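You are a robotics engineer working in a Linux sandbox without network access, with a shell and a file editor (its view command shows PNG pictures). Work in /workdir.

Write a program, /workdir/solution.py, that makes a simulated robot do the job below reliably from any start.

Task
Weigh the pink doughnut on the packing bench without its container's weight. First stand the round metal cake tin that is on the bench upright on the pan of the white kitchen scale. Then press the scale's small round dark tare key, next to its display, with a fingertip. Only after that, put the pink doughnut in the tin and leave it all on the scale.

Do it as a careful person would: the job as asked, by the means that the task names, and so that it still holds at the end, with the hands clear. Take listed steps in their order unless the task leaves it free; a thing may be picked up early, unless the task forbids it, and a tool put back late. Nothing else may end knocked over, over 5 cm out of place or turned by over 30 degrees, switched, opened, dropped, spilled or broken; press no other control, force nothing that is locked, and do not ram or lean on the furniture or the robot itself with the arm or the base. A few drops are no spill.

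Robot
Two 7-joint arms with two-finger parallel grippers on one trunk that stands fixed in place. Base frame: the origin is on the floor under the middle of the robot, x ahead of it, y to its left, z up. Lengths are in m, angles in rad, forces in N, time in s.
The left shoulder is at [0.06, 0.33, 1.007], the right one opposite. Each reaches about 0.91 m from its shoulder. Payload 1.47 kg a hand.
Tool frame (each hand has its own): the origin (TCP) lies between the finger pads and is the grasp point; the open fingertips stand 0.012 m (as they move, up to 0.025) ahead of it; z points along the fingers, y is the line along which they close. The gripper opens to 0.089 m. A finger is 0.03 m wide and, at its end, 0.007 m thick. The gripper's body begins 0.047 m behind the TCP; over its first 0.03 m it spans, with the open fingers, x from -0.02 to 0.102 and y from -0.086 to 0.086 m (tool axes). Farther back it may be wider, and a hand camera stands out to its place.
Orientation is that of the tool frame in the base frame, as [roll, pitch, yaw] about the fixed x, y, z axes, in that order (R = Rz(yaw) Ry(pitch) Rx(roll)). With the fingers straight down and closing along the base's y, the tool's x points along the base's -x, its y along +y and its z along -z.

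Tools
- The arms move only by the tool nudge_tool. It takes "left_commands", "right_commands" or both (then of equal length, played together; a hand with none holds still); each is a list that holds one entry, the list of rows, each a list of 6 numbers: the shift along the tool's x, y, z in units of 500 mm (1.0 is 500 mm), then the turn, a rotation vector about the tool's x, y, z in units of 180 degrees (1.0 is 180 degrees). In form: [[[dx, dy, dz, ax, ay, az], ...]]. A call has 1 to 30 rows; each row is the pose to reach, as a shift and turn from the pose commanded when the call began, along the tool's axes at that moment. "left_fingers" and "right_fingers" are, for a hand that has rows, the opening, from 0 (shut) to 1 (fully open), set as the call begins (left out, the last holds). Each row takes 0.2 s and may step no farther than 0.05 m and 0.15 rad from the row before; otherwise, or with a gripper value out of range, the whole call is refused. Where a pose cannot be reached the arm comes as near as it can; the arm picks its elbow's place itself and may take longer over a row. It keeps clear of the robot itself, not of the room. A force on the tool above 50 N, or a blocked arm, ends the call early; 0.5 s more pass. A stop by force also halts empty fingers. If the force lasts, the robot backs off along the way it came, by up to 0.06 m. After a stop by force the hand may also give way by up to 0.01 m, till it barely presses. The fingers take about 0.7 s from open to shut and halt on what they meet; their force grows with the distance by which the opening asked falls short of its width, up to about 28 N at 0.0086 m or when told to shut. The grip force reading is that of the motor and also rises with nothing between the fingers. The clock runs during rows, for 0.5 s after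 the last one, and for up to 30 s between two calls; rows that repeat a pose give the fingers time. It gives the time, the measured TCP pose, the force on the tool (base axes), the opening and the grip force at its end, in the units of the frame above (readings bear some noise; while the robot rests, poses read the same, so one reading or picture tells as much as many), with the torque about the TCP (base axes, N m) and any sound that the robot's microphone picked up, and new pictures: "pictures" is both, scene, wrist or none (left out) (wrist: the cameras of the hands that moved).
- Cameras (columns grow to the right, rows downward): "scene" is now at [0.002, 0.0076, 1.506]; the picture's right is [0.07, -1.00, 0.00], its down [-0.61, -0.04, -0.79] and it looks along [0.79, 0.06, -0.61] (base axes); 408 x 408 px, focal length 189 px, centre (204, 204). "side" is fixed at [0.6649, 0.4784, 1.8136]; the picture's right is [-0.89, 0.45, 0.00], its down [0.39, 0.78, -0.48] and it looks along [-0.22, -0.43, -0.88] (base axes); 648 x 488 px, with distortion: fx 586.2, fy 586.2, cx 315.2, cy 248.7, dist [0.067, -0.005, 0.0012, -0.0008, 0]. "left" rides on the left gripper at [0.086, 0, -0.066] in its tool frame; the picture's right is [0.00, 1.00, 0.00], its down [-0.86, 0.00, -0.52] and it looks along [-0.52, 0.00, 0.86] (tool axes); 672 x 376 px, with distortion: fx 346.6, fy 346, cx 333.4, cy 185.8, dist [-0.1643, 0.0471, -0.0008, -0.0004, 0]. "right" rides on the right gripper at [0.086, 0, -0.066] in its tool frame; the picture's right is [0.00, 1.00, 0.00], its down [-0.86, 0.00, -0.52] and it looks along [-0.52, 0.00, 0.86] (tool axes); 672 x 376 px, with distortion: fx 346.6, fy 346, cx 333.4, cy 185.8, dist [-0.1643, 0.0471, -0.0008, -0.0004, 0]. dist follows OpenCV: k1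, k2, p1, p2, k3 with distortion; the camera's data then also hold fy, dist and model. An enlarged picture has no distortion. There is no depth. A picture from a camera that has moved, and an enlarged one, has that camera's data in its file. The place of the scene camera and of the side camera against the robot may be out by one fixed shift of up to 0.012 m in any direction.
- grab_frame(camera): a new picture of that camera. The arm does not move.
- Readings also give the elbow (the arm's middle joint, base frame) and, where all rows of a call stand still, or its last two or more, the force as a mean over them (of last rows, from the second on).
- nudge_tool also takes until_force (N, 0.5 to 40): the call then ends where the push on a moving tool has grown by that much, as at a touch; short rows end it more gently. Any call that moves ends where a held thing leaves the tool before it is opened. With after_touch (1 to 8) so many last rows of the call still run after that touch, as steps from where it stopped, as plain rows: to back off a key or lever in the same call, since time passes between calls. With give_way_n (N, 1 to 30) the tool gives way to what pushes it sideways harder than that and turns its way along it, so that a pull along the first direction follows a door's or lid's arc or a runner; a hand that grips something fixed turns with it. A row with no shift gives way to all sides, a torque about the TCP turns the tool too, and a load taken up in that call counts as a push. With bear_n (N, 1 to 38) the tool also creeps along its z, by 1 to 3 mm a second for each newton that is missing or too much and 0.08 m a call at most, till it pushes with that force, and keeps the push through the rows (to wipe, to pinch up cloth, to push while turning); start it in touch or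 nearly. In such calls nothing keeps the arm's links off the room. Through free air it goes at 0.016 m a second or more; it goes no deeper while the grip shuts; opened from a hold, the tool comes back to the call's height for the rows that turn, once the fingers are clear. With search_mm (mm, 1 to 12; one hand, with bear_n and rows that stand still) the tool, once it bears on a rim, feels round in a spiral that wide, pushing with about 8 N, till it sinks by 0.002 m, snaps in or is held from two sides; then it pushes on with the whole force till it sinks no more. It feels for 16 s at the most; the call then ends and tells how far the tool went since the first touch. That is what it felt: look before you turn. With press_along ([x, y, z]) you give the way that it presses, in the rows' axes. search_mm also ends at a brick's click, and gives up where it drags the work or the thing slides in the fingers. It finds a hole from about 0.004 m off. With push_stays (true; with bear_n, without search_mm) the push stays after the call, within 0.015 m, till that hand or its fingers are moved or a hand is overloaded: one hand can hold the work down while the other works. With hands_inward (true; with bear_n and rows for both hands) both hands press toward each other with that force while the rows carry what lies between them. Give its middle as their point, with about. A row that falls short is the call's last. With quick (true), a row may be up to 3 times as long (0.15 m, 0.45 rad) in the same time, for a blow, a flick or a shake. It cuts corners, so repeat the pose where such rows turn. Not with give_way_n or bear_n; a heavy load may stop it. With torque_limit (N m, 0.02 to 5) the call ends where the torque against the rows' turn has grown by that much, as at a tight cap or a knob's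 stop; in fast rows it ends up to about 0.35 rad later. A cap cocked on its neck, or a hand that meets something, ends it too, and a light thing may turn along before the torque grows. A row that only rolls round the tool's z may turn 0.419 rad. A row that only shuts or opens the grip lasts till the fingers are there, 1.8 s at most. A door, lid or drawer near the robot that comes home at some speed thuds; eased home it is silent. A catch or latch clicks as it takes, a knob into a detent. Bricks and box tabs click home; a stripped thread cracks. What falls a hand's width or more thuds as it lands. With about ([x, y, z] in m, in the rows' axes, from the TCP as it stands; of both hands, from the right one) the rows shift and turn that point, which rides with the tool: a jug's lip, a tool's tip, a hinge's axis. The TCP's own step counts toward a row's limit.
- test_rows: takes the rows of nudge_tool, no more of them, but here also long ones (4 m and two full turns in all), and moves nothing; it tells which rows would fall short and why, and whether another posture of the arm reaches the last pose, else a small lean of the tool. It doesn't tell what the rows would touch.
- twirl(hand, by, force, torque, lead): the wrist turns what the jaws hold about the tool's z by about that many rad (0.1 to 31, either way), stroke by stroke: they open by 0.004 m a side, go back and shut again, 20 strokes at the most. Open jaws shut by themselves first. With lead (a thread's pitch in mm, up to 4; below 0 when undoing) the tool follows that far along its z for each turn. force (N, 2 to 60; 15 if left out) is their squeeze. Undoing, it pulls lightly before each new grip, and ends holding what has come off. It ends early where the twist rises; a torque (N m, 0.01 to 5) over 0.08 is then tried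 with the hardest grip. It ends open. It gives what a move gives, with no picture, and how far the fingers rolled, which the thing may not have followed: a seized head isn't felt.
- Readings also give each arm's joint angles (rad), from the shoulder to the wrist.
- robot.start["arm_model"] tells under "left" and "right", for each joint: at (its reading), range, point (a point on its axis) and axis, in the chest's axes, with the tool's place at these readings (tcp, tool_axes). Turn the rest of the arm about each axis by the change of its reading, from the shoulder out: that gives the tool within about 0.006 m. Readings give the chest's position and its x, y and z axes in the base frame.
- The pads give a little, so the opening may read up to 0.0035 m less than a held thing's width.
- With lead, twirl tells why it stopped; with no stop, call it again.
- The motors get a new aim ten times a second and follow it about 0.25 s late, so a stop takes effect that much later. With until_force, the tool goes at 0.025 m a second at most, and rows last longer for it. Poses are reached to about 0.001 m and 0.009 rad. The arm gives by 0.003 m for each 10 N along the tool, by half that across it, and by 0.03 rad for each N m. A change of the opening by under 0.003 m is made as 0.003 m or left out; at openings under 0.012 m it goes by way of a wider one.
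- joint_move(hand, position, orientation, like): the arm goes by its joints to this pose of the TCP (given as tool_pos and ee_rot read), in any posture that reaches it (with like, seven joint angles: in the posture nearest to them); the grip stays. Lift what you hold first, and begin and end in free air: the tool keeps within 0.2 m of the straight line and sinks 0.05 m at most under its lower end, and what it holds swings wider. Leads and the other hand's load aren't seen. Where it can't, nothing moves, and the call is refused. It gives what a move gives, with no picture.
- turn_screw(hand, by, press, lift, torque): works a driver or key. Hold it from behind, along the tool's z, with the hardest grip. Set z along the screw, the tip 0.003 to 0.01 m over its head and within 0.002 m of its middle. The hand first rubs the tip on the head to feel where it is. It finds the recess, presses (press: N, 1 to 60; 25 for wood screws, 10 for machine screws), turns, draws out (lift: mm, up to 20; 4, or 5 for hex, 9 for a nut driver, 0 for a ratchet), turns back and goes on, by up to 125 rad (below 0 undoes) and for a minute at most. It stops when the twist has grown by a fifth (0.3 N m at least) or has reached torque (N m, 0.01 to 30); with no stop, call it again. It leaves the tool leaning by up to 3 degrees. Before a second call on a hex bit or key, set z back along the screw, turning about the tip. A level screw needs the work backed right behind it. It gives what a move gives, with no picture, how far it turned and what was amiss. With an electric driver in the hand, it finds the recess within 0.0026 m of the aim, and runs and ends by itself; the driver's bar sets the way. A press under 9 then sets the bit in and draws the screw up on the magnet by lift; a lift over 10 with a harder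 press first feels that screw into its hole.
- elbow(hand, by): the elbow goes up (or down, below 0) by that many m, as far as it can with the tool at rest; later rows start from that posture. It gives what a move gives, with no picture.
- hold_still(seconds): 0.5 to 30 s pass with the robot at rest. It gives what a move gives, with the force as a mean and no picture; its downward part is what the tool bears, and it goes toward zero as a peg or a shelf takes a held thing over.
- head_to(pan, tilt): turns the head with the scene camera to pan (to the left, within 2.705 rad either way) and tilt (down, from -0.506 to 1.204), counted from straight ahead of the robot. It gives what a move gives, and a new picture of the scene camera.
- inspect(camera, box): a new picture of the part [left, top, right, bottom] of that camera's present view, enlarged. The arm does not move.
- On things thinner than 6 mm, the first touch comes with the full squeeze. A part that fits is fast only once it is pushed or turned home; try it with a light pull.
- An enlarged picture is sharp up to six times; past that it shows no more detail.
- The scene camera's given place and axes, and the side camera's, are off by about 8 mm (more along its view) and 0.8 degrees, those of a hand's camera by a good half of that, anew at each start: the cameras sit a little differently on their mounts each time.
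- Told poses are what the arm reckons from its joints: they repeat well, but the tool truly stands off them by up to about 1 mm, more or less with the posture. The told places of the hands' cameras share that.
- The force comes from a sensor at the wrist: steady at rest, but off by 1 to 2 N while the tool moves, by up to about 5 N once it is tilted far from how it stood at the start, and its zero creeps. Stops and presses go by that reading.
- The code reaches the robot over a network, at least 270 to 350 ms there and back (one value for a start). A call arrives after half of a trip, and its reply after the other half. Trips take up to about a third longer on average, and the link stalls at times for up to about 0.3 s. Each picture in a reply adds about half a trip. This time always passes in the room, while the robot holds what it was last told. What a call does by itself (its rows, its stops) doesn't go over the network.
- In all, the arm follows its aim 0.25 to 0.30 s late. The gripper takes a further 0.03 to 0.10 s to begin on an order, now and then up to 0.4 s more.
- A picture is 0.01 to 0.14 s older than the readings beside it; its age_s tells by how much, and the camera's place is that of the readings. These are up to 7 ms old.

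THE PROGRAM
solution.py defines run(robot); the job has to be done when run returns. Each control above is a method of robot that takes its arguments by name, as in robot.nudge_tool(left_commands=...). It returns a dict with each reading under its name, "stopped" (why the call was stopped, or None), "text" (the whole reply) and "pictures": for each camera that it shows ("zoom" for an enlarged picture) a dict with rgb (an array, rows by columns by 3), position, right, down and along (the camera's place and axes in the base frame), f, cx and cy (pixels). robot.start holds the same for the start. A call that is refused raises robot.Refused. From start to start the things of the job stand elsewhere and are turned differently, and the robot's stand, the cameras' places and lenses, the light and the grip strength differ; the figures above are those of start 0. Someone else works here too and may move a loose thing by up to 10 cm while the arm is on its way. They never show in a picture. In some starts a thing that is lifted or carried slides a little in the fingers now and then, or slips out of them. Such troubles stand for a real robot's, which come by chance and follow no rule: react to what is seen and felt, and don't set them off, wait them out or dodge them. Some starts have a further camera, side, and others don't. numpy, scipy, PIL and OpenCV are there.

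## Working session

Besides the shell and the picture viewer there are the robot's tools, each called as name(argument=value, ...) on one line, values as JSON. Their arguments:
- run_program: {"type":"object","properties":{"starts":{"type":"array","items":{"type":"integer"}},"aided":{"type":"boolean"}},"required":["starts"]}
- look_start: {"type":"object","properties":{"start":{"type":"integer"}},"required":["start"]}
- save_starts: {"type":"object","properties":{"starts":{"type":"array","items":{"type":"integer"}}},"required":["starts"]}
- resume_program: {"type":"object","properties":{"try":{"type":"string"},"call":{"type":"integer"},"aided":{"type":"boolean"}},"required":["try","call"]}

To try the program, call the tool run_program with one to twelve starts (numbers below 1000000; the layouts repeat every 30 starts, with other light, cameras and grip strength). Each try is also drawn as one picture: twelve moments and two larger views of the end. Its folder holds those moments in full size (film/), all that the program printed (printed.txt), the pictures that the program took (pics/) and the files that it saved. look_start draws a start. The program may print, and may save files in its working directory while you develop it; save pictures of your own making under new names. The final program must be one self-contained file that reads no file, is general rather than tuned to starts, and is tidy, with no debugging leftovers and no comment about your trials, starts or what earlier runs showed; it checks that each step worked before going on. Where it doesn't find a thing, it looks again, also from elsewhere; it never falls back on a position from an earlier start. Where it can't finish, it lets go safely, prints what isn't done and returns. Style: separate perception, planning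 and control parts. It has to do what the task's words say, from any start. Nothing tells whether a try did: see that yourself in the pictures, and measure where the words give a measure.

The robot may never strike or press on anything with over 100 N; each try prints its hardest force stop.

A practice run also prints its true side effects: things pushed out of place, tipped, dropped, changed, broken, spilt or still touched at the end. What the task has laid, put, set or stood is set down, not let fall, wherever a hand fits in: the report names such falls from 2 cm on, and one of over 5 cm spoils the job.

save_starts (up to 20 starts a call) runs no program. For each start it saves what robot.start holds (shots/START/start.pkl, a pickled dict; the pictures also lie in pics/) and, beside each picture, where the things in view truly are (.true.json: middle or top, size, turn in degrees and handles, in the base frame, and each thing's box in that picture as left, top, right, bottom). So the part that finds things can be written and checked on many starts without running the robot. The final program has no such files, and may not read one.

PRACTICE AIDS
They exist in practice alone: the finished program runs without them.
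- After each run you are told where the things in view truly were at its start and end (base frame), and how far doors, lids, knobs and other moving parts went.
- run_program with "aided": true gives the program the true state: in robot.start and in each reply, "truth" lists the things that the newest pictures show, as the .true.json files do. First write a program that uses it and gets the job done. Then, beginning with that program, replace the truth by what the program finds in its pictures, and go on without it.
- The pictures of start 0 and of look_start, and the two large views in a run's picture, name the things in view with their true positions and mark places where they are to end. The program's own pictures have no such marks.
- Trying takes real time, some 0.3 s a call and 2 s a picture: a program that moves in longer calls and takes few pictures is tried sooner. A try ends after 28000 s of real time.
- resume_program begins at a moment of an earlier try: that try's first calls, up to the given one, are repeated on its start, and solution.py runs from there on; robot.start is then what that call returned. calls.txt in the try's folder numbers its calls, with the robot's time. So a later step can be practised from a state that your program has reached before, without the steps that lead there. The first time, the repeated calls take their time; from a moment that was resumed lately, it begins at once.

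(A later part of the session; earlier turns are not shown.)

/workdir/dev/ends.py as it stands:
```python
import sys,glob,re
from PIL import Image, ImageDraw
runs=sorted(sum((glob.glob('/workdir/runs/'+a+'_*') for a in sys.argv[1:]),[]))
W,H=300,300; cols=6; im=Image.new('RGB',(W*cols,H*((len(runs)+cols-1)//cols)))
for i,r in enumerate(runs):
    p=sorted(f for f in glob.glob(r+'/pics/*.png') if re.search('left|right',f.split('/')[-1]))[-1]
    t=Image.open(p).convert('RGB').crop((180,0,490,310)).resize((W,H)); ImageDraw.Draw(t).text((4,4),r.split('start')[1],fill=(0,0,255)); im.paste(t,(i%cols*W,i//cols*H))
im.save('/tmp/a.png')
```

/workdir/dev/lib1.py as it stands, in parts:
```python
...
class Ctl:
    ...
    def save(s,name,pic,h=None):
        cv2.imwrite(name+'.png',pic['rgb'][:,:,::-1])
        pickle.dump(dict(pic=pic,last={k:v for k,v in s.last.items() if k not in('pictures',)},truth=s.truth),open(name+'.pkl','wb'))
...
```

View /tmp/a.png

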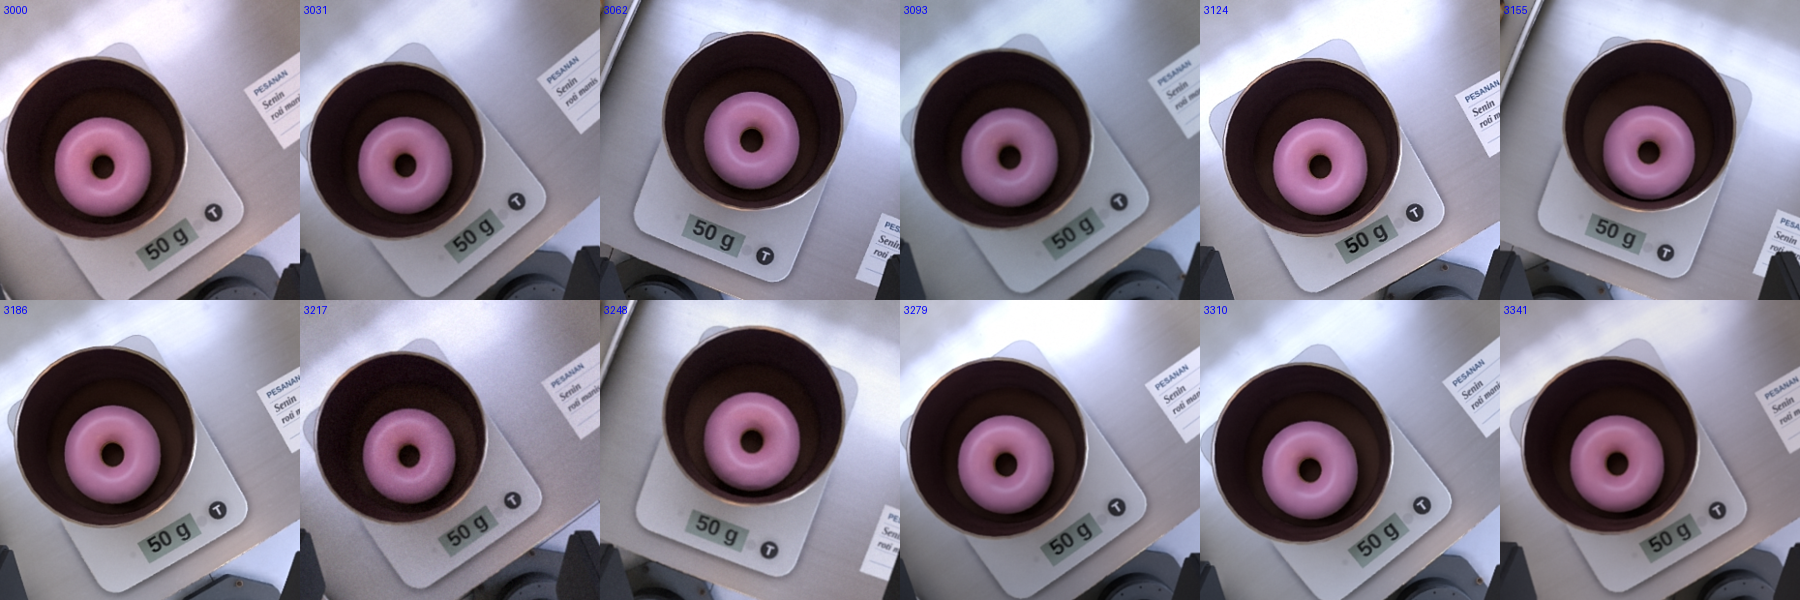

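run_program(starts=[45012,45343,45674,46005,46336,46667,46998,47329,47660,47991,48322,48653])

```text
start 45012: the program ran to its end; ended at 129 s after 74 calls; force stops 0; side effects: none; picture: runs/024_start45012/film.png
truly, at the start (base frame, m): round cake tin middle [0.276, -0.742, 0.89], turned -45.0 degrees; kitchen scale pan top [0.423, -0.508, 0.868], turned -135.0 degrees; kitchen scale tare button middle [0.311, -0.473, 0.869], slid to -0.0 (shut 0.0, open 0.002); doughnut middle [0.622, -0.537, 0.866]; order card middle [0.12, -0.728, 0.85], turned -130.0 degrees; order card middle [0.227, -0.622, 0.85], turned -135.0 degrees; desk fan vanes middle [0.155, -1.112, 1.115], turned to 0.0 degrees (shut 0.0, open 180.0); spray bottle trigger middle [0.387, -0.943, 1.075], turned to -0.0 degrees (shut 0.0, open 20.0); sponge middle [-0.12, -0.94, 0.866]; spray bottle middle [0.361, -0.969, 0.985], turned -135.0 degrees
truly, at the end (base frame, m): round cake tin middle [0.426, -0.509, 0.908], turned -9.0 degrees; kitchen scale pan top [0.423, -0.508, 0.868], turned -135.0 degrees; kitchen scale tare button middle [0.311, -0.473, 0.869], slid to -0.0 (shut 0.0, open 0.002); doughnut middle [0.415, -0.504, 0.889]; kitchen scale middle [0.41, -0.495, 0.859], turned -135.0 degrees; cookie middle [0.566, -0.304, 0.861], turned -45.0 degrees; cookie middle [0.644, -0.382, 0.861], turned 25.0 degrees; doughnut middle [0.725, -0.307, 0.87]
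truly, parts that move: kitchen scale tare button slides from 0 (shut) to 2 (open) mm: -0 at the start, -0 to 1.4 on the way, -0 at the end; desk fan vanes turns from 0 (shut) to 180 (open) degrees: 0 at the start, 0 to 0 on the way, 0 at the end; spray bottle trigger turns from 0 (shut) to 20 (open) degrees: -0 at the start, -0 to -0 on the way, -0 at the end; desk fan speed dial turns from 0 (shut) to 120 (open) degrees: 0 at the start, 0 to 0 on the way, 0 at the end
Done: the doughnut lies in the tin on the tared scale.

start 45343: the program ran to its end; ended at 128 s after 71 calls; force stops 0; side effects: none; picture: runs/024_start45343/film.png
truly, at the start (base frame, m): round cake tin middle [0.77, -0.38, 0.89], turned 0.0 degrees; kitchen scale pan top [0.708, -0.11, 0.868], turned -90.0 degrees; kitchen scale tare button middle [0.604, -0.165, 0.869], slid to -0.0 (shut 0.0, open 0.002); doughnut middle [0.87, 0.01, 0.866]
truly, at the end (base frame, m): round cake tin middle [0.709, -0.109, 0.908], turned 22.0 degrees; kitchen scale pan top [0.708, -0.11, 0.868], turned -90.0 degrees; kitchen scale tare button middle [0.604, -0.165, 0.869], slid to -0.0 (shut 0.0, open 0.002); doughnut middle [0.703, -0.104, 0.889]; bread roll middle [0.661, 0.365, 0.877]; order card middle [0.65, -0.48, 0.85], turned -85.0 degrees; order card middle [0.65, -0.33, 0.85], turned -90.0 degrees
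truly, parts that move: kitchen scale tare button slides from 0 (shut) to 2 (open) mm: -0 at the start, -0 to 1.2 on the way, -0 at the end
Done: the doughnut lies in the tin on the tared scale.

start 45674: the program ran to its end; ended at 133 s after 72 calls; force stops 0; side effects: none; picture: runs/024_start45674/film.png
truly, at the start (base frame, m): round cake tin middle [0.67, -0.28, 0.89], turned 0.0 degrees; kitchen scale pan top [0.608, -0.01, 0.868], turned -90.0 degrees; kitchen scale tare button middle [0.504, -0.065, 0.869], slid to -0.0 (shut 0.0, open 0.002); doughnut middle [0.77, 0.11, 0.866]; cookie middle [0.565, 0.235, 0.861], turned 0.0 degrees; kitchen scale middle [0.59, -0.01, 0.859], turned -90.0 degrees; order card middle [0.55, -0.23, 0.85], turned -90.0 degrees; cookie middle [0.675, 0.235, 0.861], turned 70.0 degrees
truly, at the end (base frame, m): round cake tin middle [0.605, -0.011, 0.908], turned 26.0 degrees; kitchen scale pan top [0.608, -0.01, 0.868], turned -90.0 degrees; kitchen scale tare button middle [0.504, -0.065, 0.869], slid to -0.0 (shut 0.0, open 0.002); doughnut middle [0.595, -0.004, 0.889]; bread roll middle [0.561, 0.465, 0.877]; order card middle [0.55, -0.38, 0.85], turned -85.0 degrees; bread roll middle [0.68, 0.459, 0.877]; baking tray middle [0.62, 0.35, 0.859], turned 90.0 degrees; doughnut middle [0.68, 0.345, 0.87]; cookie middle [0.565, 0.235, 0.861], turned 0.0 degrees; desk fan vanes middle [0.845, -0.627, 1.115], turned to 0.0 degrees (shut 0.0, open 180.0); order card middle [0.55, -0.23, 0.85], turned -90.0 degrees; sponge middle [0.53, -0.7, 0.866]; spray bottle trigger middle [0.89, -0.343, 1.075], turned to -0.0 degrees (shut 0.0, open 20.0)
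truly, parts that move: kitchen scale tare button slides from 0 (shut) to 2 (open) mm: -0 at the start, -0 to 1.4 on the way, -0 at the end; spray bottle trigger turns from 0 (shut) to 20 (open) degrees: -0 at the start, -0 to -0 on the way, -0 at the end; desk fan speed dial turns from 0 (shut) to 120 (open) degrees: 0 at the start, 0 to 0 on the way, 0 at the end; desk fan vanes turns from 0 (shut) to 180 (open) degrees: 0 at the start, 0 to 0 on the way, 0 at the end
Done: the doughnut lies in the tin on the tared scale.

start 46005: the program ran to its end; ended at 154 s after 84 calls; force stops 0; side effects: none; picture: runs/024_start46005/film.png
truly, at the start (base frame, m): round cake tin middle [0.67, -0.33, 0.89], turned 0.0 degrees; kitchen scale pan top [0.608, -0.06, 0.868], turned -90.0 degrees; kitchen scale tare button middle [0.504, -0.115, 0.869], slid to -0.0 (shut 0.0, open 0.002); doughnut middle [0.77, 0.06, 0.866]; cookie middle [0.565, 0.185, 0.861], turned 0.0 degrees; kitchen scale middle [0.59, -0.06, 0.859], turned -90.0 degrees; cookie middle [0.675, 0.185, 0.861], turned 70.0 degrees; baking tray middle [0.62, 0.3, 0.859], turned 90.0 degrees
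truly, at the end (base frame, m): round cake tin middle [0.609, -0.059, 0.908], turned 34.0 degrees; kitchen scale pan top [0.608, -0.06, 0.868], turned -90.0 degrees; kitchen scale tare button middle [0.504, -0.115, 0.869], slid to -0.0 (shut 0.0, open 0.002); doughnut middle [0.6, -0.053, 0.889]; bread roll middle [0.561, 0.415, 0.877]; order card middle [0.55, -0.43, 0.85], turned -85.0 degrees; bread roll middle [0.68, 0.409, 0.877]; order card middle [0.55, -0.28, 0.85], turned -90.0 degrees; baking tray middle [0.62, 0.3, 0.859], turned 90.0 degrees; doughnut middle [0.68, 0.295, 0.87]; cookie middle [0.565, 0.185, 0.861], turned 0.0 degrees
truly, parts that move: kitchen scale tare button slides from 0 (shut) to 2 (open) mm: -0 at the start, -0 to 1.3 on the way, -0 at the end; desk fan speed dial turns from 0 (shut) to 120 (open) degrees: 0 at the start, 0 to 0 on the way, 0 at the end
Setback: the tin is no longer where it was.
Done: the doughnut lies in the tin on the tared scale.

start 46336: the program ran to its end; ended at 141 s after 73 calls; force stops 0; side effects: none; picture: runs/024_start46336/film.png
truly, at the start (base frame, m): round cake tin middle [0.67, -0.23, 0.89], turned 0.0 degrees; kitchen scale pan top [0.608, 0.04, 0.868], turned -90.0 degrees; kitchen scale tare button middle [0.504, -0.015, 0.869], slid to -0.0 (shut 0.0, open 0.002); doughnut middle [0.77, 0.16, 0.866]; kitchen scale middle [0.59, 0.04, 0.859], turned -90.0 degrees; sponge middle [0.53, -0.65, 0.866]; cookie middle [0.565, 0.285, 0.861], turned 0.0 degrees; order card middle [0.55, -0.18, 0.85], turned -90.0 degrees
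truly, at the end (base frame, m): round cake tin middle [0.606, 0.04, 0.908], turned 25.0 degrees; kitchen scale pan top [0.608, 0.04, 0.868], turned -90.0 degrees; kitchen scale tare button middle [0.504, -0.015, 0.869], slid to -0.0 (shut 0.0, open 0.002); doughnut middle [0.598, 0.045, 0.889]; bread roll middle [0.561, 0.515, 0.877]; order card middle [0.55, -0.33, 0.85], turned -85.0 degrees; baking tray middle [0.62, 0.4, 0.859], turned 90.0 degrees; cookie middle [0.565, 0.285, 0.861], turned 0.0 degrees; bread roll middle [0.68, 0.509, 0.877]; doughnut middle [0.68, 0.395, 0.87]; desk fan vanes middle [0.845, -0.577, 1.115], turned to 0.0 degrees (shut 0.0, open 180.0); sponge middle [0.53, -0.65, 0.866]; cookie middle [0.675, 0.285, 0.861], turned 70.0 degrees
truly, parts that move: kitchen scale tare button slides from 0 (shut) to 2 (open) mm: -0 at the start, -0 to 1.4 on the way, -0 at the end; spray bottle trigger turns from 0 (shut) to 20 (open) degrees: -0 at the start, -0 to -0 on the way, -0 at the end; desk fan vanes turns from 0 (shut) to 180 (open) degrees: 0 at the start, 0 to 0 on the way, 0 at the end
Done: the doughnut lies in the tin on the tared scale.

start 46667: the program ran to its end; ended at 129 s after 71 calls; force stops 0; side effects: none; picture: runs/024_start46667/film.png
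truly, at the start (base frame, m): round cake tin middle [0.77, -0.33, 0.89], turned 0.0 degrees; kitchen scale pan top [0.708, -0.06, 0.868], turned -90.0 degrees; kitchen scale tare button middle [0.604, -0.115, 0.869], slid to -0.0 (shut 0.0, open 0.002); doughnut middle [0.87, 0.06, 0.866]
truly, at the end (base frame, m): round cake tin middle [0.71, -0.058, 0.908], turned 22.0 degrees; kitchen scale pan top [0.708, -0.06, 0.868], turned -90.0 degrees; kitchen scale tare button middle [0.604, -0.115, 0.869], slid to -0.0 (shut 0.0, open 0.002); doughnut middle [0.705, -0.053, 0.889]; bread roll middle [0.661, 0.415, 0.877]; order card middle [0.65, -0.43, 0.85], turned -85.0 degrees; order card middle [0.65, -0.28, 0.85], turned -90.0 degrees
truly, parts that move: kitchen scale tare button slides from 0 (shut) to 2 (open) mm: -0 at the start, -0 to 1.4 on the way, -0 at the end; spray bottle trigger turns from 0 (shut) to 20 (open) degrees: -0 at the start, -0 to -0 on the way, -0 at the end; desk fan speed dial turns from 0 (shut) to 120 (open) degrees: 0 at the start, 0 to 0 on the way, 0 at the end; desk fan vanes turns from 0 (shut) to 180 (open) degrees: 0 at the start, 0 to 0 on the way, 0 at the end
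Done: the doughnut lies in the tin on the tared scale.

start 46998: the program ran to its end; ended at 130 s after 71 calls; force stops 0; side effects: none; picture: runs/024_start46998/film.png
truly, at the start (base frame, m): round cake tin middle [0.72, -0.28, 0.89], turned 0.0 degrees; kitchen scale pan top [0.658, -0.01, 0.868], turned -90.0 degrees; kitchen scale tare button middle [0.554, -0.065, 0.869], slid to -0.0 (shut 0.0, open 0.002); doughnut middle [0.82, 0.11, 0.866]; kitchen scale middle [0.64, -0.01, 0.859], turned -90.0 degrees; cookie middle [0.615, 0.235, 0.861], turned 0.0 degrees
truly, at the end (base frame, m): round cake tin middle [0.659, -0.008, 0.908], turned 25.0 degrees; kitchen scale pan top [0.658, -0.01, 0.868], turned -90.0 degrees; kitchen scale tare button middle [0.554, -0.065, 0.869], slid to -0.0 (shut 0.0, open 0.002); doughnut middle [0.651, -0.004, 0.889]; bread roll middle [0.611, 0.465, 0.877]; order card middle [0.6, -0.38, 0.85], turned -85.0 degrees; baking tray middle [0.67, 0.35, 0.859], turned 90.0 degrees; bread roll middle [0.73, 0.459, 0.877]; cookie middle [0.615, 0.235, 0.861], turned 0.0 degrees; order card middle [0.6, -0.23, 0.85], turned -90.0 degrees; doughnut middle [0.73, 0.345, 0.87]; sponge middle [0.58, -0.7, 0.866]
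truly, parts that move: kitchen scale tare button slides from 0 (shut) to 2 (open) mm: -0 at the start, -0 to 1.4 on the way, -0 at the end; spray bottle trigger turns from 0 (shut) to 20 (open) degrees: -0 at the start, -0 to -0 on the way, -0 at the end; desk fan speed dial turns from 0 (shut) to 120 (open) degrees: 0 at the start, 0 to 0 on the way, 0 at the end
Done: the doughnut lies in the tin on the tared scale.

start 47329: the program ran to its end; ended at 124 s after 71 calls; force stops 0; side effects: none; picture: runs/024_start47329/film.png
truly, at the start (base frame, m): round cake tin middle [0.67, -0.38, 0.89], turned 0.0 degrees; kitchen scale pan top [0.608, -0.11, 0.868], turned -90.0 degrees; kitchen scale tare button middle [0.504, -0.165, 0.869], slid to -0.0 (shut 0.0, open 0.002); doughnut middle [0.77, 0.01, 0.866]; cookie middle [0.565, 0.135, 0.861], turned 0.0 degrees; kitchen scale middle [0.59, -0.11, 0.859], turned -90.0 degrees
truly, at the end (base frame, m): round cake tin middle [0.609, -0.108, 0.908], turned 26.0 degrees; kitchen scale pan top [0.608, -0.11, 0.868], turned -90.0 degrees; kitchen scale tare button middle [0.504, -0.165, 0.869], slid to -0.0 (shut 0.0, open 0.002); doughnut middle [0.6, -0.111, 0.889]; bread roll middle [0.561, 0.365, 0.877]; order card middle [0.55, -0.48, 0.85], turned -85.0 degrees; order card middle [0.55, -0.33, 0.85], turned -90.0 degrees; bread roll middle [0.68, 0.359, 0.877]; baking tray middle [0.62, 0.25, 0.859], turned 90.0 degrees; doughnut middle [0.68, 0.245, 0.87]
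truly, parts that move: kitchen scale tare button slides from 0 (shut) to 2 (open) mm: -0 at the start, -0 to 1.4 on the way, -0 at the end; desk fan vanes turns from 0 (shut) to 180 (open) degrees: 0 at the start, 0 to 0 on the way, 0 at the end
Done: the doughnut lies in the tin on the tared scale.

start 47660: the program ran to its end; ended at 132 s after 71 calls; force stops 0; side effects: none; picture: runs/024_start47660/film.png
truly, at the start (base frame, m): round cake tin middle [0.77, -0.23, 0.89], turned 0.0 degrees; kitchen scale pan top [0.708, 0.04, 0.868], turned -90.0 degrees; kitchen scale tare button middle [0.604, -0.015, 0.869], slid to -0.0 (shut 0.0, open 0.002); doughnut middle [0.87, 0.16, 0.866]; order card middle [0.65, -0.18, 0.85], turned -90.0 degrees
truly, at the end (base frame, m): round cake tin middle [0.706, 0.039, 0.908], turned 24.0 degrees; kitchen scale pan top [0.708, 0.04, 0.868], turned -90.0 degrees; kitchen scale tare button middle [0.604, -0.015, 0.869], slid to -0.0 (shut 0.0, open 0.002); doughnut middle [0.698, 0.042, 0.889]; bread roll middle [0.661, 0.515, 0.877]; order card middle [0.65, -0.33, 0.85], turned -85.0 degrees; cookie middle [0.665, 0.285, 0.861], turned 0.0 degrees; baking tray middle [0.72, 0.4, 0.859], turned 90.0 degrees; sponge middle [0.63, -0.65, 0.866]
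truly, parts that move: kitchen scale tare button slides from 0 (shut) to 2 (open) mm: -0 at the start, -0 to 1.4 on the way, -0 at the end; desk fan vanes turns from 0 (shut) to 180 (open) degrees: 0 at the start, 0 to 0 on the way, 0 at the end
Done: the doughnut lies in the tin on the tared scale.

start 47991: the program ran to its end; ended at 163 s after 85 calls; force stops 0; side effects: none; picture: runs/024_start47991/film.png
truly, at the start (base frame, m): round cake tin middle [0.67, -0.23, 0.89], turned 0.0 degrees; kitchen scale pan top [0.608, 0.04, 0.868], turned -90.0 degrees; kitchen scale tare button middle [0.504, -0.015, 0.869], slid to -0.0 (shut 0.0, open 0.002); doughnut middle [0.77, 0.16, 0.866]; kitchen scale middle [0.59, 0.04, 0.859], turned -90.0 degrees; order card middle [0.55, -0.18, 0.85], turned -90.0 degrees; cookie middle [0.565, 0.285, 0.861], turned 0.0 degrees; order card middle [0.55, -0.33, 0.85], turned -85.0 degrees
truly, at the end (base frame, m): round cake tin middle [0.608, 0.037, 0.908], turned 29.0 degrees; kitchen scale pan top [0.608, 0.04, 0.868], turned -90.0 degrees; kitchen scale tare button middle [0.504, -0.015, 0.869], slid to -0.0 (shut 0.0, open 0.002); doughnut middle [0.601, 0.041, 0.889]; bread roll middle [0.561, 0.515, 0.877]; order card middle [0.55, -0.33, 0.85], turned -85.0 degrees; baking tray middle [0.62, 0.4, 0.859], turned 90.0 degrees; cookie middle [0.565, 0.285, 0.861], turned 0.0 degrees; bread roll middle [0.68, 0.509, 0.877]; doughnut middle [0.68, 0.395, 0.87]; desk fan vanes middle [0.845, -0.577, 1.115], turned to 0.0 degrees (shut 0.0, open 180.0); sponge middle [0.53, -0.65, 0.866]; cookie middle [0.675, 0.285, 0.861], turned 70.0 degrees
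truly, parts that move: kitchen scale tare button slides from 0 (shut) to 2 (open) mm: -0 at the start, -0 to 1.3 on the way, -0 at the end; desk fan speed dial turns from 0 (shut) to 120 (open) degrees: 0 at the start, 0 to 0 on the way, 0 at the end; desk fan vanes turns from 0 (shut) to 180 (open) degrees: 0 at the start, 0 to 0 on the way, 0 at the end
Setback: the tin is no longer where it was.
Done: the doughnut lies in the tin on the tared scale.

start 48322: the program ran to its end; ended at 124 s after 71 calls; force stops 0; side effects: none; picture: runs/024_start48322/film.png
truly, at the start (base frame, m): round cake tin middle [0.67, -0.28, 0.89], turned 0.0 degrees; kitchen scale pan top [0.608, -0.01, 0.868], turned -90.0 degrees; kitchen scale tare button middle [0.504, -0.065, 0.869], slid to -0.0 (shut 0.0, open 0.002); doughnut middle [0.77, 0.11, 0.866]; kitchen scale middle [0.59, -0.01, 0.859], turned -90.0 degrees; cookie middle [0.565, 0.235, 0.861], turned 0.0 degrees; cookie middle [0.675, 0.235, 0.861], turned 70.0 degrees; order card middle [0.55, -0.23, 0.85], turned -90.0 degrees
truly, at the end (base frame, m): round cake tin middle [0.606, -0.011, 0.908], turned 27.0 degrees; kitchen scale pan top [0.608, -0.01, 0.868], turned -90.0 degrees; kitchen scale tare button middle [0.504, -0.065, 0.869], slid to -0.0 (shut 0.0, open 0.002); doughnut middle [0.597, -0.007, 0.889]; bread roll middle [0.561, 0.465, 0.877]; order card middle [0.55, -0.38, 0.85], turned -85.0 degrees; bread roll middle [0.68, 0.459, 0.877]; baking tray middle [0.62, 0.35, 0.859], turned 90.0 degrees; doughnut middle [0.68, 0.345, 0.87]; cookie middle [0.565, 0.235, 0.861], turned 0.0 degrees; order card middle [0.55, -0.23, 0.85], turned -90.0 degrees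; desk fan vanes middle [0.845, -0.627, 1.115], turned to 0.0 degrees (shut 0.0, open 180.0); sponge middle [0.53, -0.7, 0.866]; spray bottle trigger middle [0.89, -0.343, 1.075], turned to -0.0 degrees (shut 0.0, open 20.0)
truly, parts that move: kitchen scale tare button slides from 0 (shut) to 2 (open) mm: -0 at the start, -0 to 1.3 on the way, -0 at the end; spray bottle trigger turns from 0 (shut) to 20 (open) degrees: -0 at the start, -0 to -0 on the way, -0 at the end; desk fan speed dial turns from 0 (shut) to 120 (open) degrees: 0 at the start, 0 to 0 on the way, 0 at the end; desk fan vanes turns from 0 (shut) to 180 (open) degrees: 0 at the start, 0 to 0 on the way, 0 at the end
Done: the doughnut lies in the tin on the tared scale.

start 48653: the program ran to its end; ended at 147 s after 83 calls; force stops 0; side effects: none; picture: runs/024_start48653/film.png
truly, at the start (base frame, m): round cake tin middle [0.67, -0.28, 0.89], turned 0.0 degrees; kitchen scale pan top [0.608, -0.01, 0.868], turned -90.0 degrees; kitchen scale tare button middle [0.504, -0.065, 0.869], slid to -0.0 (shut 0.0, open 0.002); doughnut middle [0.77, 0.11, 0.866]; sponge middle [0.53, -0.7, 0.866]; kitchen scale middle [0.59, -0.01, 0.859], turned -90.0 degrees; cookie middle [0.565, 0.235, 0.861], turned 0.0 degrees
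truly, at the end (base frame, m): round cake tin middle [0.609, -0.007, 0.908], turned 29.0 degrees; kitchen scale pan top [0.608, -0.01, 0.868], turned -90.0 degrees; kitchen scale tare button middle [0.504, -0.065, 0.869], slid to -0.0 (shut 0.0, open 0.002); doughnut middle [0.601, -0.001, 0.889]; bread roll middle [0.561, 0.465, 0.877]; order card middle [0.55, -0.38, 0.85], turned -85.0 degrees; bread roll middle [0.68, 0.459, 0.877]; baking tray middle [0.62, 0.35, 0.859], turned 90.0 degrees; doughnut middle [0.68, 0.345, 0.87]; cookie middle [0.565, 0.235, 0.861], turned 0.0 degrees; order card middle [0.55, -0.23, 0.85], turned -90.0 degrees; desk fan vanes middle [0.845, -0.627, 1.115], turned to 0.0 degrees (shut 0.0, open 180.0); sponge middle [0.53, -0.7, 0.866]; spray bottle trigger middle [0.89, -0.343, 1.075], turned to -0.0 degrees (shut 0.0, open 20.0)
truly, parts that move: kitchen scale tare button slides from 0 (shut) to 2 (open) mm: -0 at the start, -0 to 1.3 on the way, -0 at the end; spray bottle trigger turns from 0 (shut) to 20 (open) degrees: -0 at the start, -0 to -0 on the way, -0 at the end; desk fan speed dial turns from 0 (shut) to 120 (open) degrees: 0 at the start, 0 to 0 on the way, 0 at the end; desk fan vanes turns from 0 (shut) to 180 (open) degrees: 0 at the start, 0 to 0 on the way, 0 at the end
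Setback: the tin is no longer where it was.
Done: the doughnut lies in the tin on the tared scale.
```

run_program(starts=[600024,611155,622286,633417,644548,655679,700002,811123,922250,777777,123456,987654])

```text
start 600024: the program ran to its end; ended at 124 s after 71 calls; force stops 0; side effects: none; picture: runs/025_start600024/film.png
truly, at the start (base frame, m): round cake tin middle [0.67, -0.28, 0.89], turned 0.0 degrees; kitchen scale pan top [0.608, -0.01, 0.868], turned -90.0 degrees; kitchen scale tare button middle [0.504, -0.065, 0.869], slid to -0.0 (shut 0.0, open 0.002); doughnut middle [0.77, 0.11, 0.866]; kitchen scale middle [0.59, -0.01, 0.859], turned -90.0 degrees; cookie middle [0.565, 0.235, 0.861], turned 0.0 degrees; order card middle [0.55, -0.23, 0.85], turned -90.0 degrees; order card middle [0.55, -0.38, 0.85], turned -85.0 degrees; cookie middle [0.675, 0.235, 0.861], turned 70.0 degrees
truly, at the end (base frame, m): round cake tin middle [0.607, -0.006, 0.908], turned 26.0 degrees; kitchen scale pan top [0.608, -0.01, 0.868], turned -90.0 degrees; kitchen scale tare button middle [0.504, -0.065, 0.869], slid to -0.0 (shut 0.0, open 0.002); doughnut middle [0.601, -0.001, 0.889]; bread roll middle [0.561, 0.465, 0.877]; order card middle [0.55, -0.38, 0.85], turned -85.0 degrees; bread roll middle [0.68, 0.459, 0.877]; baking tray middle [0.62, 0.35, 0.859], turned 90.0 degrees; doughnut middle [0.68, 0.345, 0.87]; cookie middle [0.565, 0.235, 0.861], turned 0.0 degrees; order card middle [0.55, -0.23, 0.85], turned -90.0 degrees; desk fan vanes middle [0.845, -0.627, 1.115], turned to 0.0 degrees (shut 0.0, open 180.0); sponge middle [0.53, -0.7, 0.866]; spray bottle trigger middle [0.89, -0.343, 1.075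], turned to -0.0 degrees (shut 0.0, open 20.0)
truly, parts that move: kitchen scale tare button slides from 0 (shut) to 2 (open) mm: -0 at the start, -0 to 1.3 on the way, -0 at the end; spray bottle trigger turns from 0 (shut) to 20 (open) degrees: -0 at the start, -0 to -0 on the way, -0 at the end; desk fan speed dial turns from 0 (shut) to 120 (open) degrees: 0 at the start, 0 to 0 on the way, 0 at the end; desk fan vanes turns from 0 (shut) to 180 (open) degrees: 0 at the start, 0 to 0 on the way, 0 at the end
Done: the doughnut lies in the tin on the tared scale.

start 611155: the program ran to its end; ended at 125 s after 72 calls; force stops 0; side effects: none; picture: runs/025_start611155/film.png
truly, at the start (base frame, m): round cake tin middle [0.67, -0.28, 0.89], turned 0.0 degrees; kitchen scale pan top [0.608, -0.01, 0.868], turned -90.0 degrees; kitchen scale tare button middle [0.504, -0.065, 0.869], slid to -0.0 (shut 0.0, open 0.002); doughnut middle [0.77, 0.11, 0.866]; sponge middle [0.53, -0.7, 0.866]
truly, at the end (base frame, m): round cake tin middle [0.607, -0.01, 0.908], turned 27.0 degrees; kitchen scale pan top [0.608, -0.01, 0.868], turned -90.0 degrees; kitchen scale tare button middle [0.504, -0.065, 0.869], slid to -0.0 (shut 0.0, open 0.002); doughnut middle [0.597, -0.003, 0.889]; bread roll middle [0.561, 0.465, 0.877]; order card middle [0.55, -0.38, 0.85], turned -85.0 degrees; bread roll middle [0.68, 0.459, 0.877]; baking tray middle [0.62, 0.35, 0.859], turned 90.0 degrees; doughnut middle [0.68, 0.345, 0.87]; cookie middle [0.565, 0.235, 0.861], turned 0.0 degrees; order card middle [0.55, -0.23, 0.85], turned -90.0 degrees; desk fan vanes middle [0.845, -0.627, 1.115], turned to 0.0 degrees (shut 0.0, open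 180.0); sponge middle [0.53, -0.7, 0.866]; spray bottle trigger middle [0.89, -0.343, 1.075], turned to -0.0 degrees (shut 0.0, open 20.0)
truly, parts that move: kitchen scale tare button slides from 0 (shut) to 2 (open) mm: -0 at the start, -0 to 1.3 on the way, -0 at the end; spray bottle trigger turns from 0 (shut) to 20 (open) degrees: -0 at the start, -0 to -0 on the way, -0 at the end; desk fan speed dial turns from 0 (shut) to 120 (open) degrees: 0 at the start, 0 to 0 on the way, 0 at the end; desk fan vanes turns from 0 (shut) to 180 (open) degrees: 0 at the start, 0 to 0 on the way, 0 at the end
Done: the doughnut lies in the tin on the tared scale.

start 622286: the program ran to its end; ended at 184 s after 105 calls; force stops 0; side effects: none; picture: runs/025_start622286/film.png
truly, at the start (base frame, m): round cake tin middle [0.67, -0.23, 0.89], turned 0.0 degrees; kitchen scale pan top [0.608, 0.04, 0.868], turned -90.0 degrees; kitchen scale tare button middle [0.504, -0.015, 0.869], slid to -0.0 (shut 0.0, open 0.002); doughnut middle [0.77, 0.16, 0.866]; kitchen scale middle [0.59, 0.04, 0.859], turned -90.0 degrees; cookie middle [0.565, 0.285, 0.861], turned 0.0 degrees; order card middle [0.55, -0.18, 0.85], turned -90.0 degrees; order card middle [0.55, -0.33, 0.85], turned -85.0 degrees
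truly, at the end (base frame, m): round cake tin middle [0.611, 0.038, 0.908], turned 27.0 degrees; kitchen scale pan top [0.608, 0.04, 0.868], turned -90.0 degrees; kitchen scale tare button middle [0.504, -0.015, 0.869], slid to -0.0 (shut 0.0, open 0.002); doughnut middle [0.603, 0.042, 0.889]; bread roll middle [0.561, 0.515, 0.877]; order card middle [0.55, -0.33, 0.85], turned -85.0 degrees; baking tray middle [0.62, 0.4, 0.859], turned 90.0 degrees; cookie middle [0.565, 0.285, 0.861], turned 0.0 degrees; bread roll middle [0.68, 0.509, 0.877]; doughnut middle [0.68, 0.395, 0.87]; desk fan vanes middle [0.845, -0.577, 1.115], turned to 0.0 degrees (shut 0.0, open 180.0); sponge middle [0.53, -0.65, 0.866]; cookie middle [0.675, 0.285, 0.861], turned 70.0 degrees
truly, parts that move: kitchen scale tare button slides from 0 (shut) to 2 (open) mm: -0 at the start, -0 to 1.2 on the way, -0 at the end; desk fan speed dial turns from 0 (shut) to 120 (open) degrees: 0 at the start, 0 to 0 on the way, 0 at the end; desk fan vanes turns from 0 (shut) to 180 (open) degrees: 0 at the start, 0 to 0 on the way, 0 at the end
Setback: the tin is no longer where it was.
Done: the doughnut lies in the tin on the tared scale.

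start 633417: the program ran to its end; ended at 128 s after 71 calls; force stops 0; side effects: none; picture: runs/025_start633417/film.png
truly, at the start (base frame, m): round cake tin middle [0.67, -0.28, 0.89], turned 0.0 degrees; kitchen scale pan top [0.608, -0.01, 0.868], turned -90.0 degrees; kitchen scale tare button middle [0.504, -0.065, 0.869], slid to -0.0 (shut 0.0, open 0.002); doughnut middle [0.77, 0.11, 0.866]; sponge middle [0.53, -0.7, 0.866]; cookie middle [0.565, 0.235, 0.861], turned 0.0 degrees; kitchen scale middle [0.59, -0.01, 0.859], turned -90.0 degrees
truly, at the end (base frame, m): round cake tin middle [0.607, -0.011, 0.908], turned 27.0 degrees; kitchen scale pan top [0.608, -0.01, 0.868], turned -90.0 degrees; kitchen scale tare button middle [0.504, -0.065, 0.869], slid to -0.0 (shut 0.0, open 0.002); doughnut middle [0.597, -0.005, 0.889]; bread roll middle [0.561, 0.465, 0.877]; order card middle [0.55, -0.38, 0.85], turned -85.0 degrees; bread roll middle [0.68, 0.459, 0.877]; baking tray middle [0.62, 0.35, 0.859], turned 90.0 degrees; doughnut middle [0.68, 0.345, 0.87]; cookie middle [0.565, 0.235, 0.861], turned 0.0 degrees; order card middle [0.55, -0.23, 0.85], turned -90.0 degrees; desk fan vanes middle [0.845, -0.627, 1.115], turned to 0.0 degrees (shut 0.0, open 180.0); sponge middle [0.53, -0.7, 0.866]; spray bottle trigger middle [0.89, -0.343, 1.075], turned to -0.0 degrees (shut 0.0, open 20.0)
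truly, parts that move: kitchen scale tare button slides from 0 (shut) to 2 (open) mm: -0 at the start, -0 to 1.5 on the way, -0 at the end; spray bottle trigger turns from 0 (shut) to 20 (open) degrees: -0 at the start, -0 to -0 on the way, -0 at the end; desk fan speed dial turns from 0 (shut) to 120 (open) degrees: 0 at the start, 0 to 0 on the way, 0 at the end; desk fan vanes turns from 0 (shut) to 180 (open) degrees: 0 at the start, 0 to 0 on the way, 0 at the end
Done: the doughnut lies in the tin on the tared scale.

start 644548: the program ran to its end; ended at 126 s after 72 calls; force stops 0; side effects: none; picture: runs/025_start644548/film.png
truly, at the start (base frame, m): round cake tin middle [0.77, -0.28, 0.89], turned 0.0 degrees; kitchen scale pan top [0.708, -0.01, 0.868], turned -90.0 degrees; kitchen scale tare button middle [0.604, -0.065, 0.869], slid to -0.0 (shut 0.0, open 0.002); doughnut middle [0.87, 0.11, 0.866]; order card middle [0.65, -0.23, 0.85], turned -90.0 degrees
truly, at the end (base frame, m): round cake tin middle [0.71, -0.008, 0.908], turned 21.0 degrees; kitchen scale pan top [0.708, -0.01, 0.868], turned -90.0 degrees; kitchen scale tare button middle [0.604, -0.065, 0.869], slid to -0.0 (shut 0.0, open 0.002); doughnut middle [0.702, -0.004, 0.889]; bread roll middle [0.661, 0.465, 0.877]; order card middle [0.65, -0.38, 0.85], turned -85.0 degrees; baking tray middle [0.72, 0.35, 0.859], turned 90.0 degrees
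truly, parts that move: kitchen scale tare button slides from 0 (shut) to 2 (open) mm: -0 at the start, -0 to 1.3 on the way, -0 at the end; desk fan vanes turns from 0 (shut) to 180 (open) degrees: 0 at the start, 0 to 0 on the way, 0 at the end
Done: the doughnut lies in the tin on the tared scale.

start 655679: the program ran to its end; ended at 155 s after 86 calls; force stops 0; side effects: none; picture: runs/025_start655679/film.png
truly, at the start (base frame, m): round cake tin middle [0.67, -0.28, 0.89], turned 0.0 degrees; kitchen scale pan top [0.608, -0.01, 0.868], turned -90.0 degrees; kitchen scale tare button middle [0.504, -0.065, 0.869], slid to -0.0 (shut 0.0, open 0.002); doughnut middle [0.77, 0.11, 0.866]; order card middle [0.55, -0.23, 0.85], turned -90.0 degrees; cookie middle [0.565, 0.235, 0.861], turned 0.0 degrees; order card middle [0.55, -0.38, 0.85], turned -85.0 degrees
truly, at the end (base frame, m): round cake tin middle [0.612, -0.006, 0.908], turned 32.0 degrees; kitchen scale pan top [0.608, -0.01, 0.868], turned -90.0 degrees; kitchen scale tare button middle [0.504, -0.065, 0.869], slid to -0.0 (shut 0.0, open 0.002); doughnut middle [0.602, 0.0, 0.889]; bread roll middle [0.561, 0.465, 0.877]; order card middle [0.55, -0.38, 0.85], turned -85.0 degrees; bread roll middle [0.68, 0.459, 0.877]; baking tray middle [0.62, 0.35, 0.859], turned 90.0 degrees; doughnut middle [0.68, 0.345, 0.87]; cookie middle [0.565, 0.235, 0.861], turned 0.0 degrees; desk fan vanes middle [0.845, -0.627, 1.115], turned to 0.0 degrees (shut 0.0, open 180.0); order card middle [0.55, -0.23, 0.85], turned -90.0 degrees; sponge middle [0.53, -0.7, 0.866]; spray bottle trigger middle [0.89, -0.343, 1.075], turned to -0.0 degrees (shut 0.0, open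 20.0)
truly, parts that move: kitchen scale tare button slides from 0 (shut) to 2 (open) mm: -0 at the start, -0 to 1.3 on the way, -0 at the end; spray bottle trigger turns from 0 (shut) to 20 (open) degrees: -0 at the start, -0 to -0 on the way, -0 at the end; desk fan speed dial turns from 0 (shut) to 120 (open) degrees: 0 at the start, 0 to 0 on the way, 0 at the end; desk fan vanes turns from 0 (shut) to 180 (open) degrees: 0 at the start, 0 to 0 on the way, 0 at the end
Setback: the fingers met something on the way down to the tin's wall.
Done: the doughnut lies in the tin on the tared scale.

start 700002: the program ran to its end; ended at 128 s after 75 calls; force stops 0; side effects: none; picture: runs/025_start700002/film.png
truly, at the start (base frame, m): round cake tin middle [0.276, -0.742, 0.89], turned -45.0 degrees; kitchen scale pan top [0.423, -0.508, 0.868], turned -135.0 degrees; kitchen scale tare button middle [0.311, -0.473, 0.869], slid to -0.0 (shut 0.0, open 0.002); doughnut middle [0.622, -0.537, 0.866]; order card middle [0.12, -0.728, 0.85], turned -130.0 degrees; order card middle [0.227, -0.622, 0.85], turned -135.0 degrees; desk fan vanes middle [0.155, -1.112, 1.115], turned to 0.0 degrees (shut 0.0, open 180.0); sponge middle [-0.12, -0.94, 0.866]; spray bottle middle [0.361, -0.969, 0.985], turned -135.0 degrees; rubber stamp middle [0.41, -0.749, 0.889], turned -130.0 degrees; desk fan speed dial middle [0.143, -1.086, 0.897], turned to 0.0 degrees (shut 0.0, open 120.0)
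truly, at the end (base frame, m): round cake tin middle [0.423, -0.507, 0.908], turned -9.0 degrees; kitchen scale pan top [0.423, -0.508, 0.868], turned -135.0 degrees; kitchen scale tare button middle [0.311, -0.473, 0.869], slid to -0.0 (shut 0.0, open 0.002); doughnut middle [0.413, -0.502, 0.889]; kitchen scale middle [0.41, -0.495, 0.859], turned -135.0 degrees; cookie middle [0.566, -0.304, 0.861], turned -45.0 degrees; cookie middle [0.644, -0.382, 0.861], turned 25.0 degrees; doughnut middle [0.725, -0.307, 0.87]
truly, parts that move: kitchen scale tare button slides from 0 (shut) to 2 (open) mm: -0 at the start, -0 to 1.5 on the way, -0 at the end; desk fan vanes turns from 0 (shut) to 180 (open) degrees: 0 at the start, 0 to 0 on the way, 0 at the end; desk fan speed dial turns from 0 (shut) to 120 (open) degrees: 0 at the start, 0 to 0 on the way, 0 at the end
Done: the doughnut lies in the tin on the tared scale.

start 811123: the program ran to its end; ended at 128 s after 72 calls; force stops 0; side effects: none; picture: runs/025_start811123/film.png
truly, at the start (base frame, m): round cake tin middle [0.77, -0.38, 0.89], turned 0.0 degrees; kitchen scale pan top [0.708, -0.11, 0.868], turned -90.0 degrees; kitchen scale tare button middle [0.604, -0.165, 0.869], slid to -0.0 (shut 0.0, open 0.002); doughnut middle [0.87, 0.01, 0.866]; order card middle [0.65, -0.33, 0.85], turned -90.0 degrees
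truly, at the end (base frame, m): round cake tin middle [0.713, -0.107, 0.908], turned 21.0 degrees; kitchen scale pan top [0.708, -0.11, 0.868], turned -90.0 degrees; kitchen scale tare button middle [0.604, -0.165, 0.869], slid to -0.0 (shut 0.0, open 0.002); doughnut middle [0.708, -0.105, 0.889]; bread roll middle [0.661, 0.365, 0.877]; order card middle [0.65, -0.48, 0.85], turned -85.0 degrees; order card middle [0.65, -0.33, 0.85], turned -90.0 degrees
truly, parts that move: kitchen scale tare button slides from 0 (shut) to 2 (open) mm: -0 at the start, -0 to 1.4 on the way, -0 at the end; spray bottle trigger turns from 0 (shut) to 20 (open) degrees: -0 at the start, -0 to -0 on the way, -0 at the end; desk fan speed dial turns from 0 (shut) to 120 (open) degrees: 0 at the start, 0 to 0 on the way, 0 at the end; desk fan vanes turns from 0 (shut) to 180 (open) degrees: 0 at the start, 0 to 0 on the way, 0 at the end
Done: the doughnut lies in the tin on the tared scale.

start 922250: the program ran to its end; ended at 127 s after 75 calls; force stops 0; side effects: none; picture: runs/025_start922250/film.png
truly, at the start (base frame, m): round cake tin middle [0.77, -0.23, 0.89], turned 0.0 degrees; kitchen scale pan top [0.708, 0.04, 0.868], turned -90.0 degrees; kitchen scale tare button middle [0.604, -0.015, 0.869], slid to -0.0 (shut 0.0, open 0.002); doughnut middle [0.87, 0.16, 0.866]
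truly, at the end (base frame, m): round cake tin middle [0.715, 0.045, 0.908], turned 15.0 degrees; kitchen scale pan top [0.708, 0.04, 0.868], turned -90.0 degrees; kitchen scale tare button middle [0.604, -0.015, 0.869], slid to -0.0 (shut 0.0, open 0.002); doughnut middle [0.704, 0.05, 0.889]; bread roll middle [0.661, 0.515, 0.877]; order card middle [0.65, -0.33, 0.85], turned -85.0 degrees; cookie middle [0.665, 0.285, 0.861], turned 0.0 degrees; sponge middle [0.63, -0.65, 0.866]; baking tray middle [0.72, 0.4, 0.859], turned 90.0 degrees
truly, parts that move: kitchen scale tare button slides from 0 (shut) to 2 (open) mm: -0 at the start, -0 to 1.3 on the way, -0 at the end; desk fan vanes turns from 0 (shut) to 180 (open) degrees: 0 at the start, 0 to 0 on the way, 0 at the end
Done: the doughnut lies in the tin on the tared scale.

start 777777: the program ran to its end; ended at 128 s after 72 calls; force stops 0; side effects: none; picture: runs/025_start777777/film.png
truly, at the start (base frame, m): round cake tin middle [0.67, -0.28, 0.89], turned 0.0 degrees; kitchen scale pan top [0.608, -0.01, 0.868], turned -90.0 degrees; kitchen scale tare button middle [0.504, -0.065, 0.869], slid to -0.0 (shut 0.0, open 0.002); doughnut middle [0.77, 0.11, 0.866]; cookie middle [0.565, 0.235, 0.861], turned 0.0 degrees; kitchen scale middle [0.59, -0.01, 0.859], turned -90.0 degrees; order card middle [0.55, -0.23, 0.85], turned -90.0 degrees; cookie middle [0.675, 0.235, 0.861], turned 70.0 degrees
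truly, at the end (base frame, m): round cake tin middle [0.608, -0.01, 0.908], turned 26.0 degrees; kitchen scale pan top [0.608, -0.01, 0.868], turned -90.0 degrees; kitchen scale tare button middle [0.504, -0.065, 0.869], slid to -0.0 (shut 0.0, open 0.002); doughnut middle [0.599, -0.004, 0.889]; bread roll middle [0.561, 0.465, 0.877]; order card middle [0.55, -0.38, 0.85], turned -85.0 degrees; bread roll middle [0.68, 0.459, 0.877]; baking tray middle [0.62, 0.35, 0.859], turned 90.0 degrees; doughnut middle [0.68, 0.345, 0.87]; cookie middle [0.565, 0.235, 0.861], turned 0.0 degrees; order card middle [0.55, -0.23, 0.85], turned -90.0 degrees; desk fan vanes middle [0.845, -0.627, 1.115], turned to 0.0 degrees (shut 0.0, open 180.0); sponge middle [0.53, -0.7, 0.866]
truly, parts that move: kitchen scale tare button slides from 0 (shut) to 2 (open) mm: -0 at the start, -0 to 1.3 on the way, -0 at the end; desk fan speed dial turns from 0 (shut) to 120 (open) degrees: 0 at the start, 0 to 0 on the way, 0 at the end; desk fan vanes turns from 0 (shut) to 180 (open) degrees: 0 at the start, 0 to 0 on the way, 0 at the end
Done: the doughnut lies in the tin on the tared scale.

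start 123456: the program ran to its end; ended at 128 s after 71 calls; force stops 0; side effects: none; picture: runs/025_start123456/film.png
truly, at the start (base frame, m): round cake tin middle [0.77, -0.28, 0.89], turned 0.0 degrees; kitchen scale pan top [0.708, -0.01, 0.868], turned -90.0 degrees; kitchen scale tare button middle [0.604, -0.065, 0.869], slid to -0.0 (shut 0.0, open 0.002); doughnut middle [0.87, 0.11, 0.866]; sponge middle [0.63, -0.7, 0.866]; kitchen scale middle [0.69, -0.01, 0.859], turned -90.0 degrees; cookie middle [0.665, 0.235, 0.861], turned 0.0 degrees
truly, at the end (base frame, m): round cake tin middle [0.71, -0.009, 0.908], turned 19.0 degrees; kitchen scale pan top [0.708, -0.01, 0.868], turned -90.0 degrees; kitchen scale tare button middle [0.604, -0.065, 0.869], slid to -0.0 (shut 0.0, open 0.002); doughnut middle [0.702, -0.004, 0.889]; bread roll middle [0.661, 0.465, 0.877]; order card middle [0.65, -0.38, 0.85], turned -85.0 degrees; baking tray middle [0.72, 0.35, 0.859], turned 90.0 degrees; cookie middle [0.665, 0.235, 0.861], turned 0.0 degrees
truly, parts that move: kitchen scale tare button slides from 0 (shut) to 2 (open) mm: -0 at the start, -0 to 1.3 on the way, -0 at the end; spray bottle trigger turns from 0 (shut) to 20 (open) degrees: -0 at the start, -0 to -0 on the way, -0 at the end; desk fan vanes turns from 0 (shut) to 180 (open) degrees: 0 at the start, 0 to 0 on the way, 0 at the end
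Done: the doughnut lies in the tin on the tared scale.

start 987654: the program ran to its end; ended at 124 s after 71 calls; force stops 0; side effects: none; picture: runs/025_start987654/film.png
truly, at the start (base frame, m): round cake tin middle [0.67, -0.28, 0.89], turned 0.0 degrees; kitchen scale pan top [0.608, -0.01, 0.868], turned -90.0 degrees; kitchen scale tare button middle [0.504, -0.065, 0.869], slid to -0.0 (shut 0.0, open 0.002); doughnut middle [0.77, 0.11, 0.866]; cookie middle [0.565, 0.235, 0.861], turned 0.0 degrees; kitchen scale middle [0.59, -0.01, 0.859], turned -90.0 degrees; order card middle [0.55, -0.23, 0.85], turned -90.0 degrees
truly, at the end (base frame, m): round cake tin middle [0.609, -0.008, 0.908], turned 23.0 degrees; kitchen scale pan top [0.608, -0.01, 0.868], turned -90.0 degrees; kitchen scale tare button middle [0.504, -0.065, 0.869], slid to -0.0 (shut 0.0, open 0.002); doughnut middle [0.604, -0.005, 0.889]; bread roll middle [0.561, 0.465, 0.877]; order card middle [0.55, -0.38, 0.85], turned -85.0 degrees; bread roll middle [0.68, 0.459, 0.877]; baking tray middle [0.62, 0.35, 0.859], turned 90.0 degrees; doughnut middle [0.68, 0.345, 0.87]; cookie middle [0.565, 0.235, 0.861], turned 0.0 degrees; desk fan vanes middle [0.845, -0.627, 1.115], turned to 0.0 degrees (shut 0.0, open 180.0); order card middle [0.55, -0.23, 0.85], turned -90.0 degrees; sponge middle [0.53, -0.7, 0.866]
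truly, parts that move: kitchen scale tare button slides from 0 (shut) to 2 (open) mm: -0 at the start, -0 to 1.4 on the way, -0 at the end; desk fan speed dial turns from 0 (shut) to 120 (open) degrees: 0 at the start, 0 to 0 on the way, 0 at the end; desk fan vanes turns from 0 (shut) to 180 (open) degrees: 0 at the start, 0 to 0 on the way, 0 at the end
Done: the doughnut lies in the tin on the tared scale.
```

```bash
cd /workdir; python dev/ends.py 024 025; python -c "
from PIL import Image
im=Image.open('/tmp/a.png'); im.resize((1440,960)).save('/tmp/a.png')"; sed -n 20,34p runs/025_start655679/calls.txt | cut -c1-220; ls runs/025_start655679/pics | grep png | head -16 | tr '\n' ' '; echo; ls runs/025_start922250/pics | grep png | head -14 | tr '\n' ' '; echo; ls runs/025_start622286/pics | grep png | head -18 | tr '\n' ' '
```

```text
20 34.5 s test_rows
21 36.8 s nudge_tool
22 37.2 s grab_frame
23 39.5 s nudge_tool
24 41.7 s nudge_tool
25 43.0 s nudge_tool
26 45.9 s nudge_tool
27 46.3 s grab_frame
28 47.5 s inspect
29 50.1 s nudge_tool
30 50.4 s grab_frame
31 52.4 s nudge_tool
32 52.8 s grab_frame
33 54.5 s nudge_tool
34 54.9 s grab_frame
000_left.png 000_right.png 000_scene.png 000_side.png 009_left.png 010_right.png 011_scene.png 015_right.png 016_zoom.png 019_right.png 021_right.png 023_right.png 027_right.png 034_right.png 035_zoom.png 037_right.png 
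000_left.png 000_right.png 000_scene.png 000_side.png 009_left.png 010_right.png 011_scene.png 015_right.png 016_zoom.png 018_right.png 021_right.png 023_right.png 027_right.png 033_right.png 
000_left.png 000_right.png 000_scene.png 000_side.png 009_left.png 010_right.png 011_scene.png 014_right.png 015_zoom.png 018_right.png 020_right.png 023_right.png 027_right.png 033_right.png 036_right.png 037_zoom.png 045_left.png 050_right.png 
```

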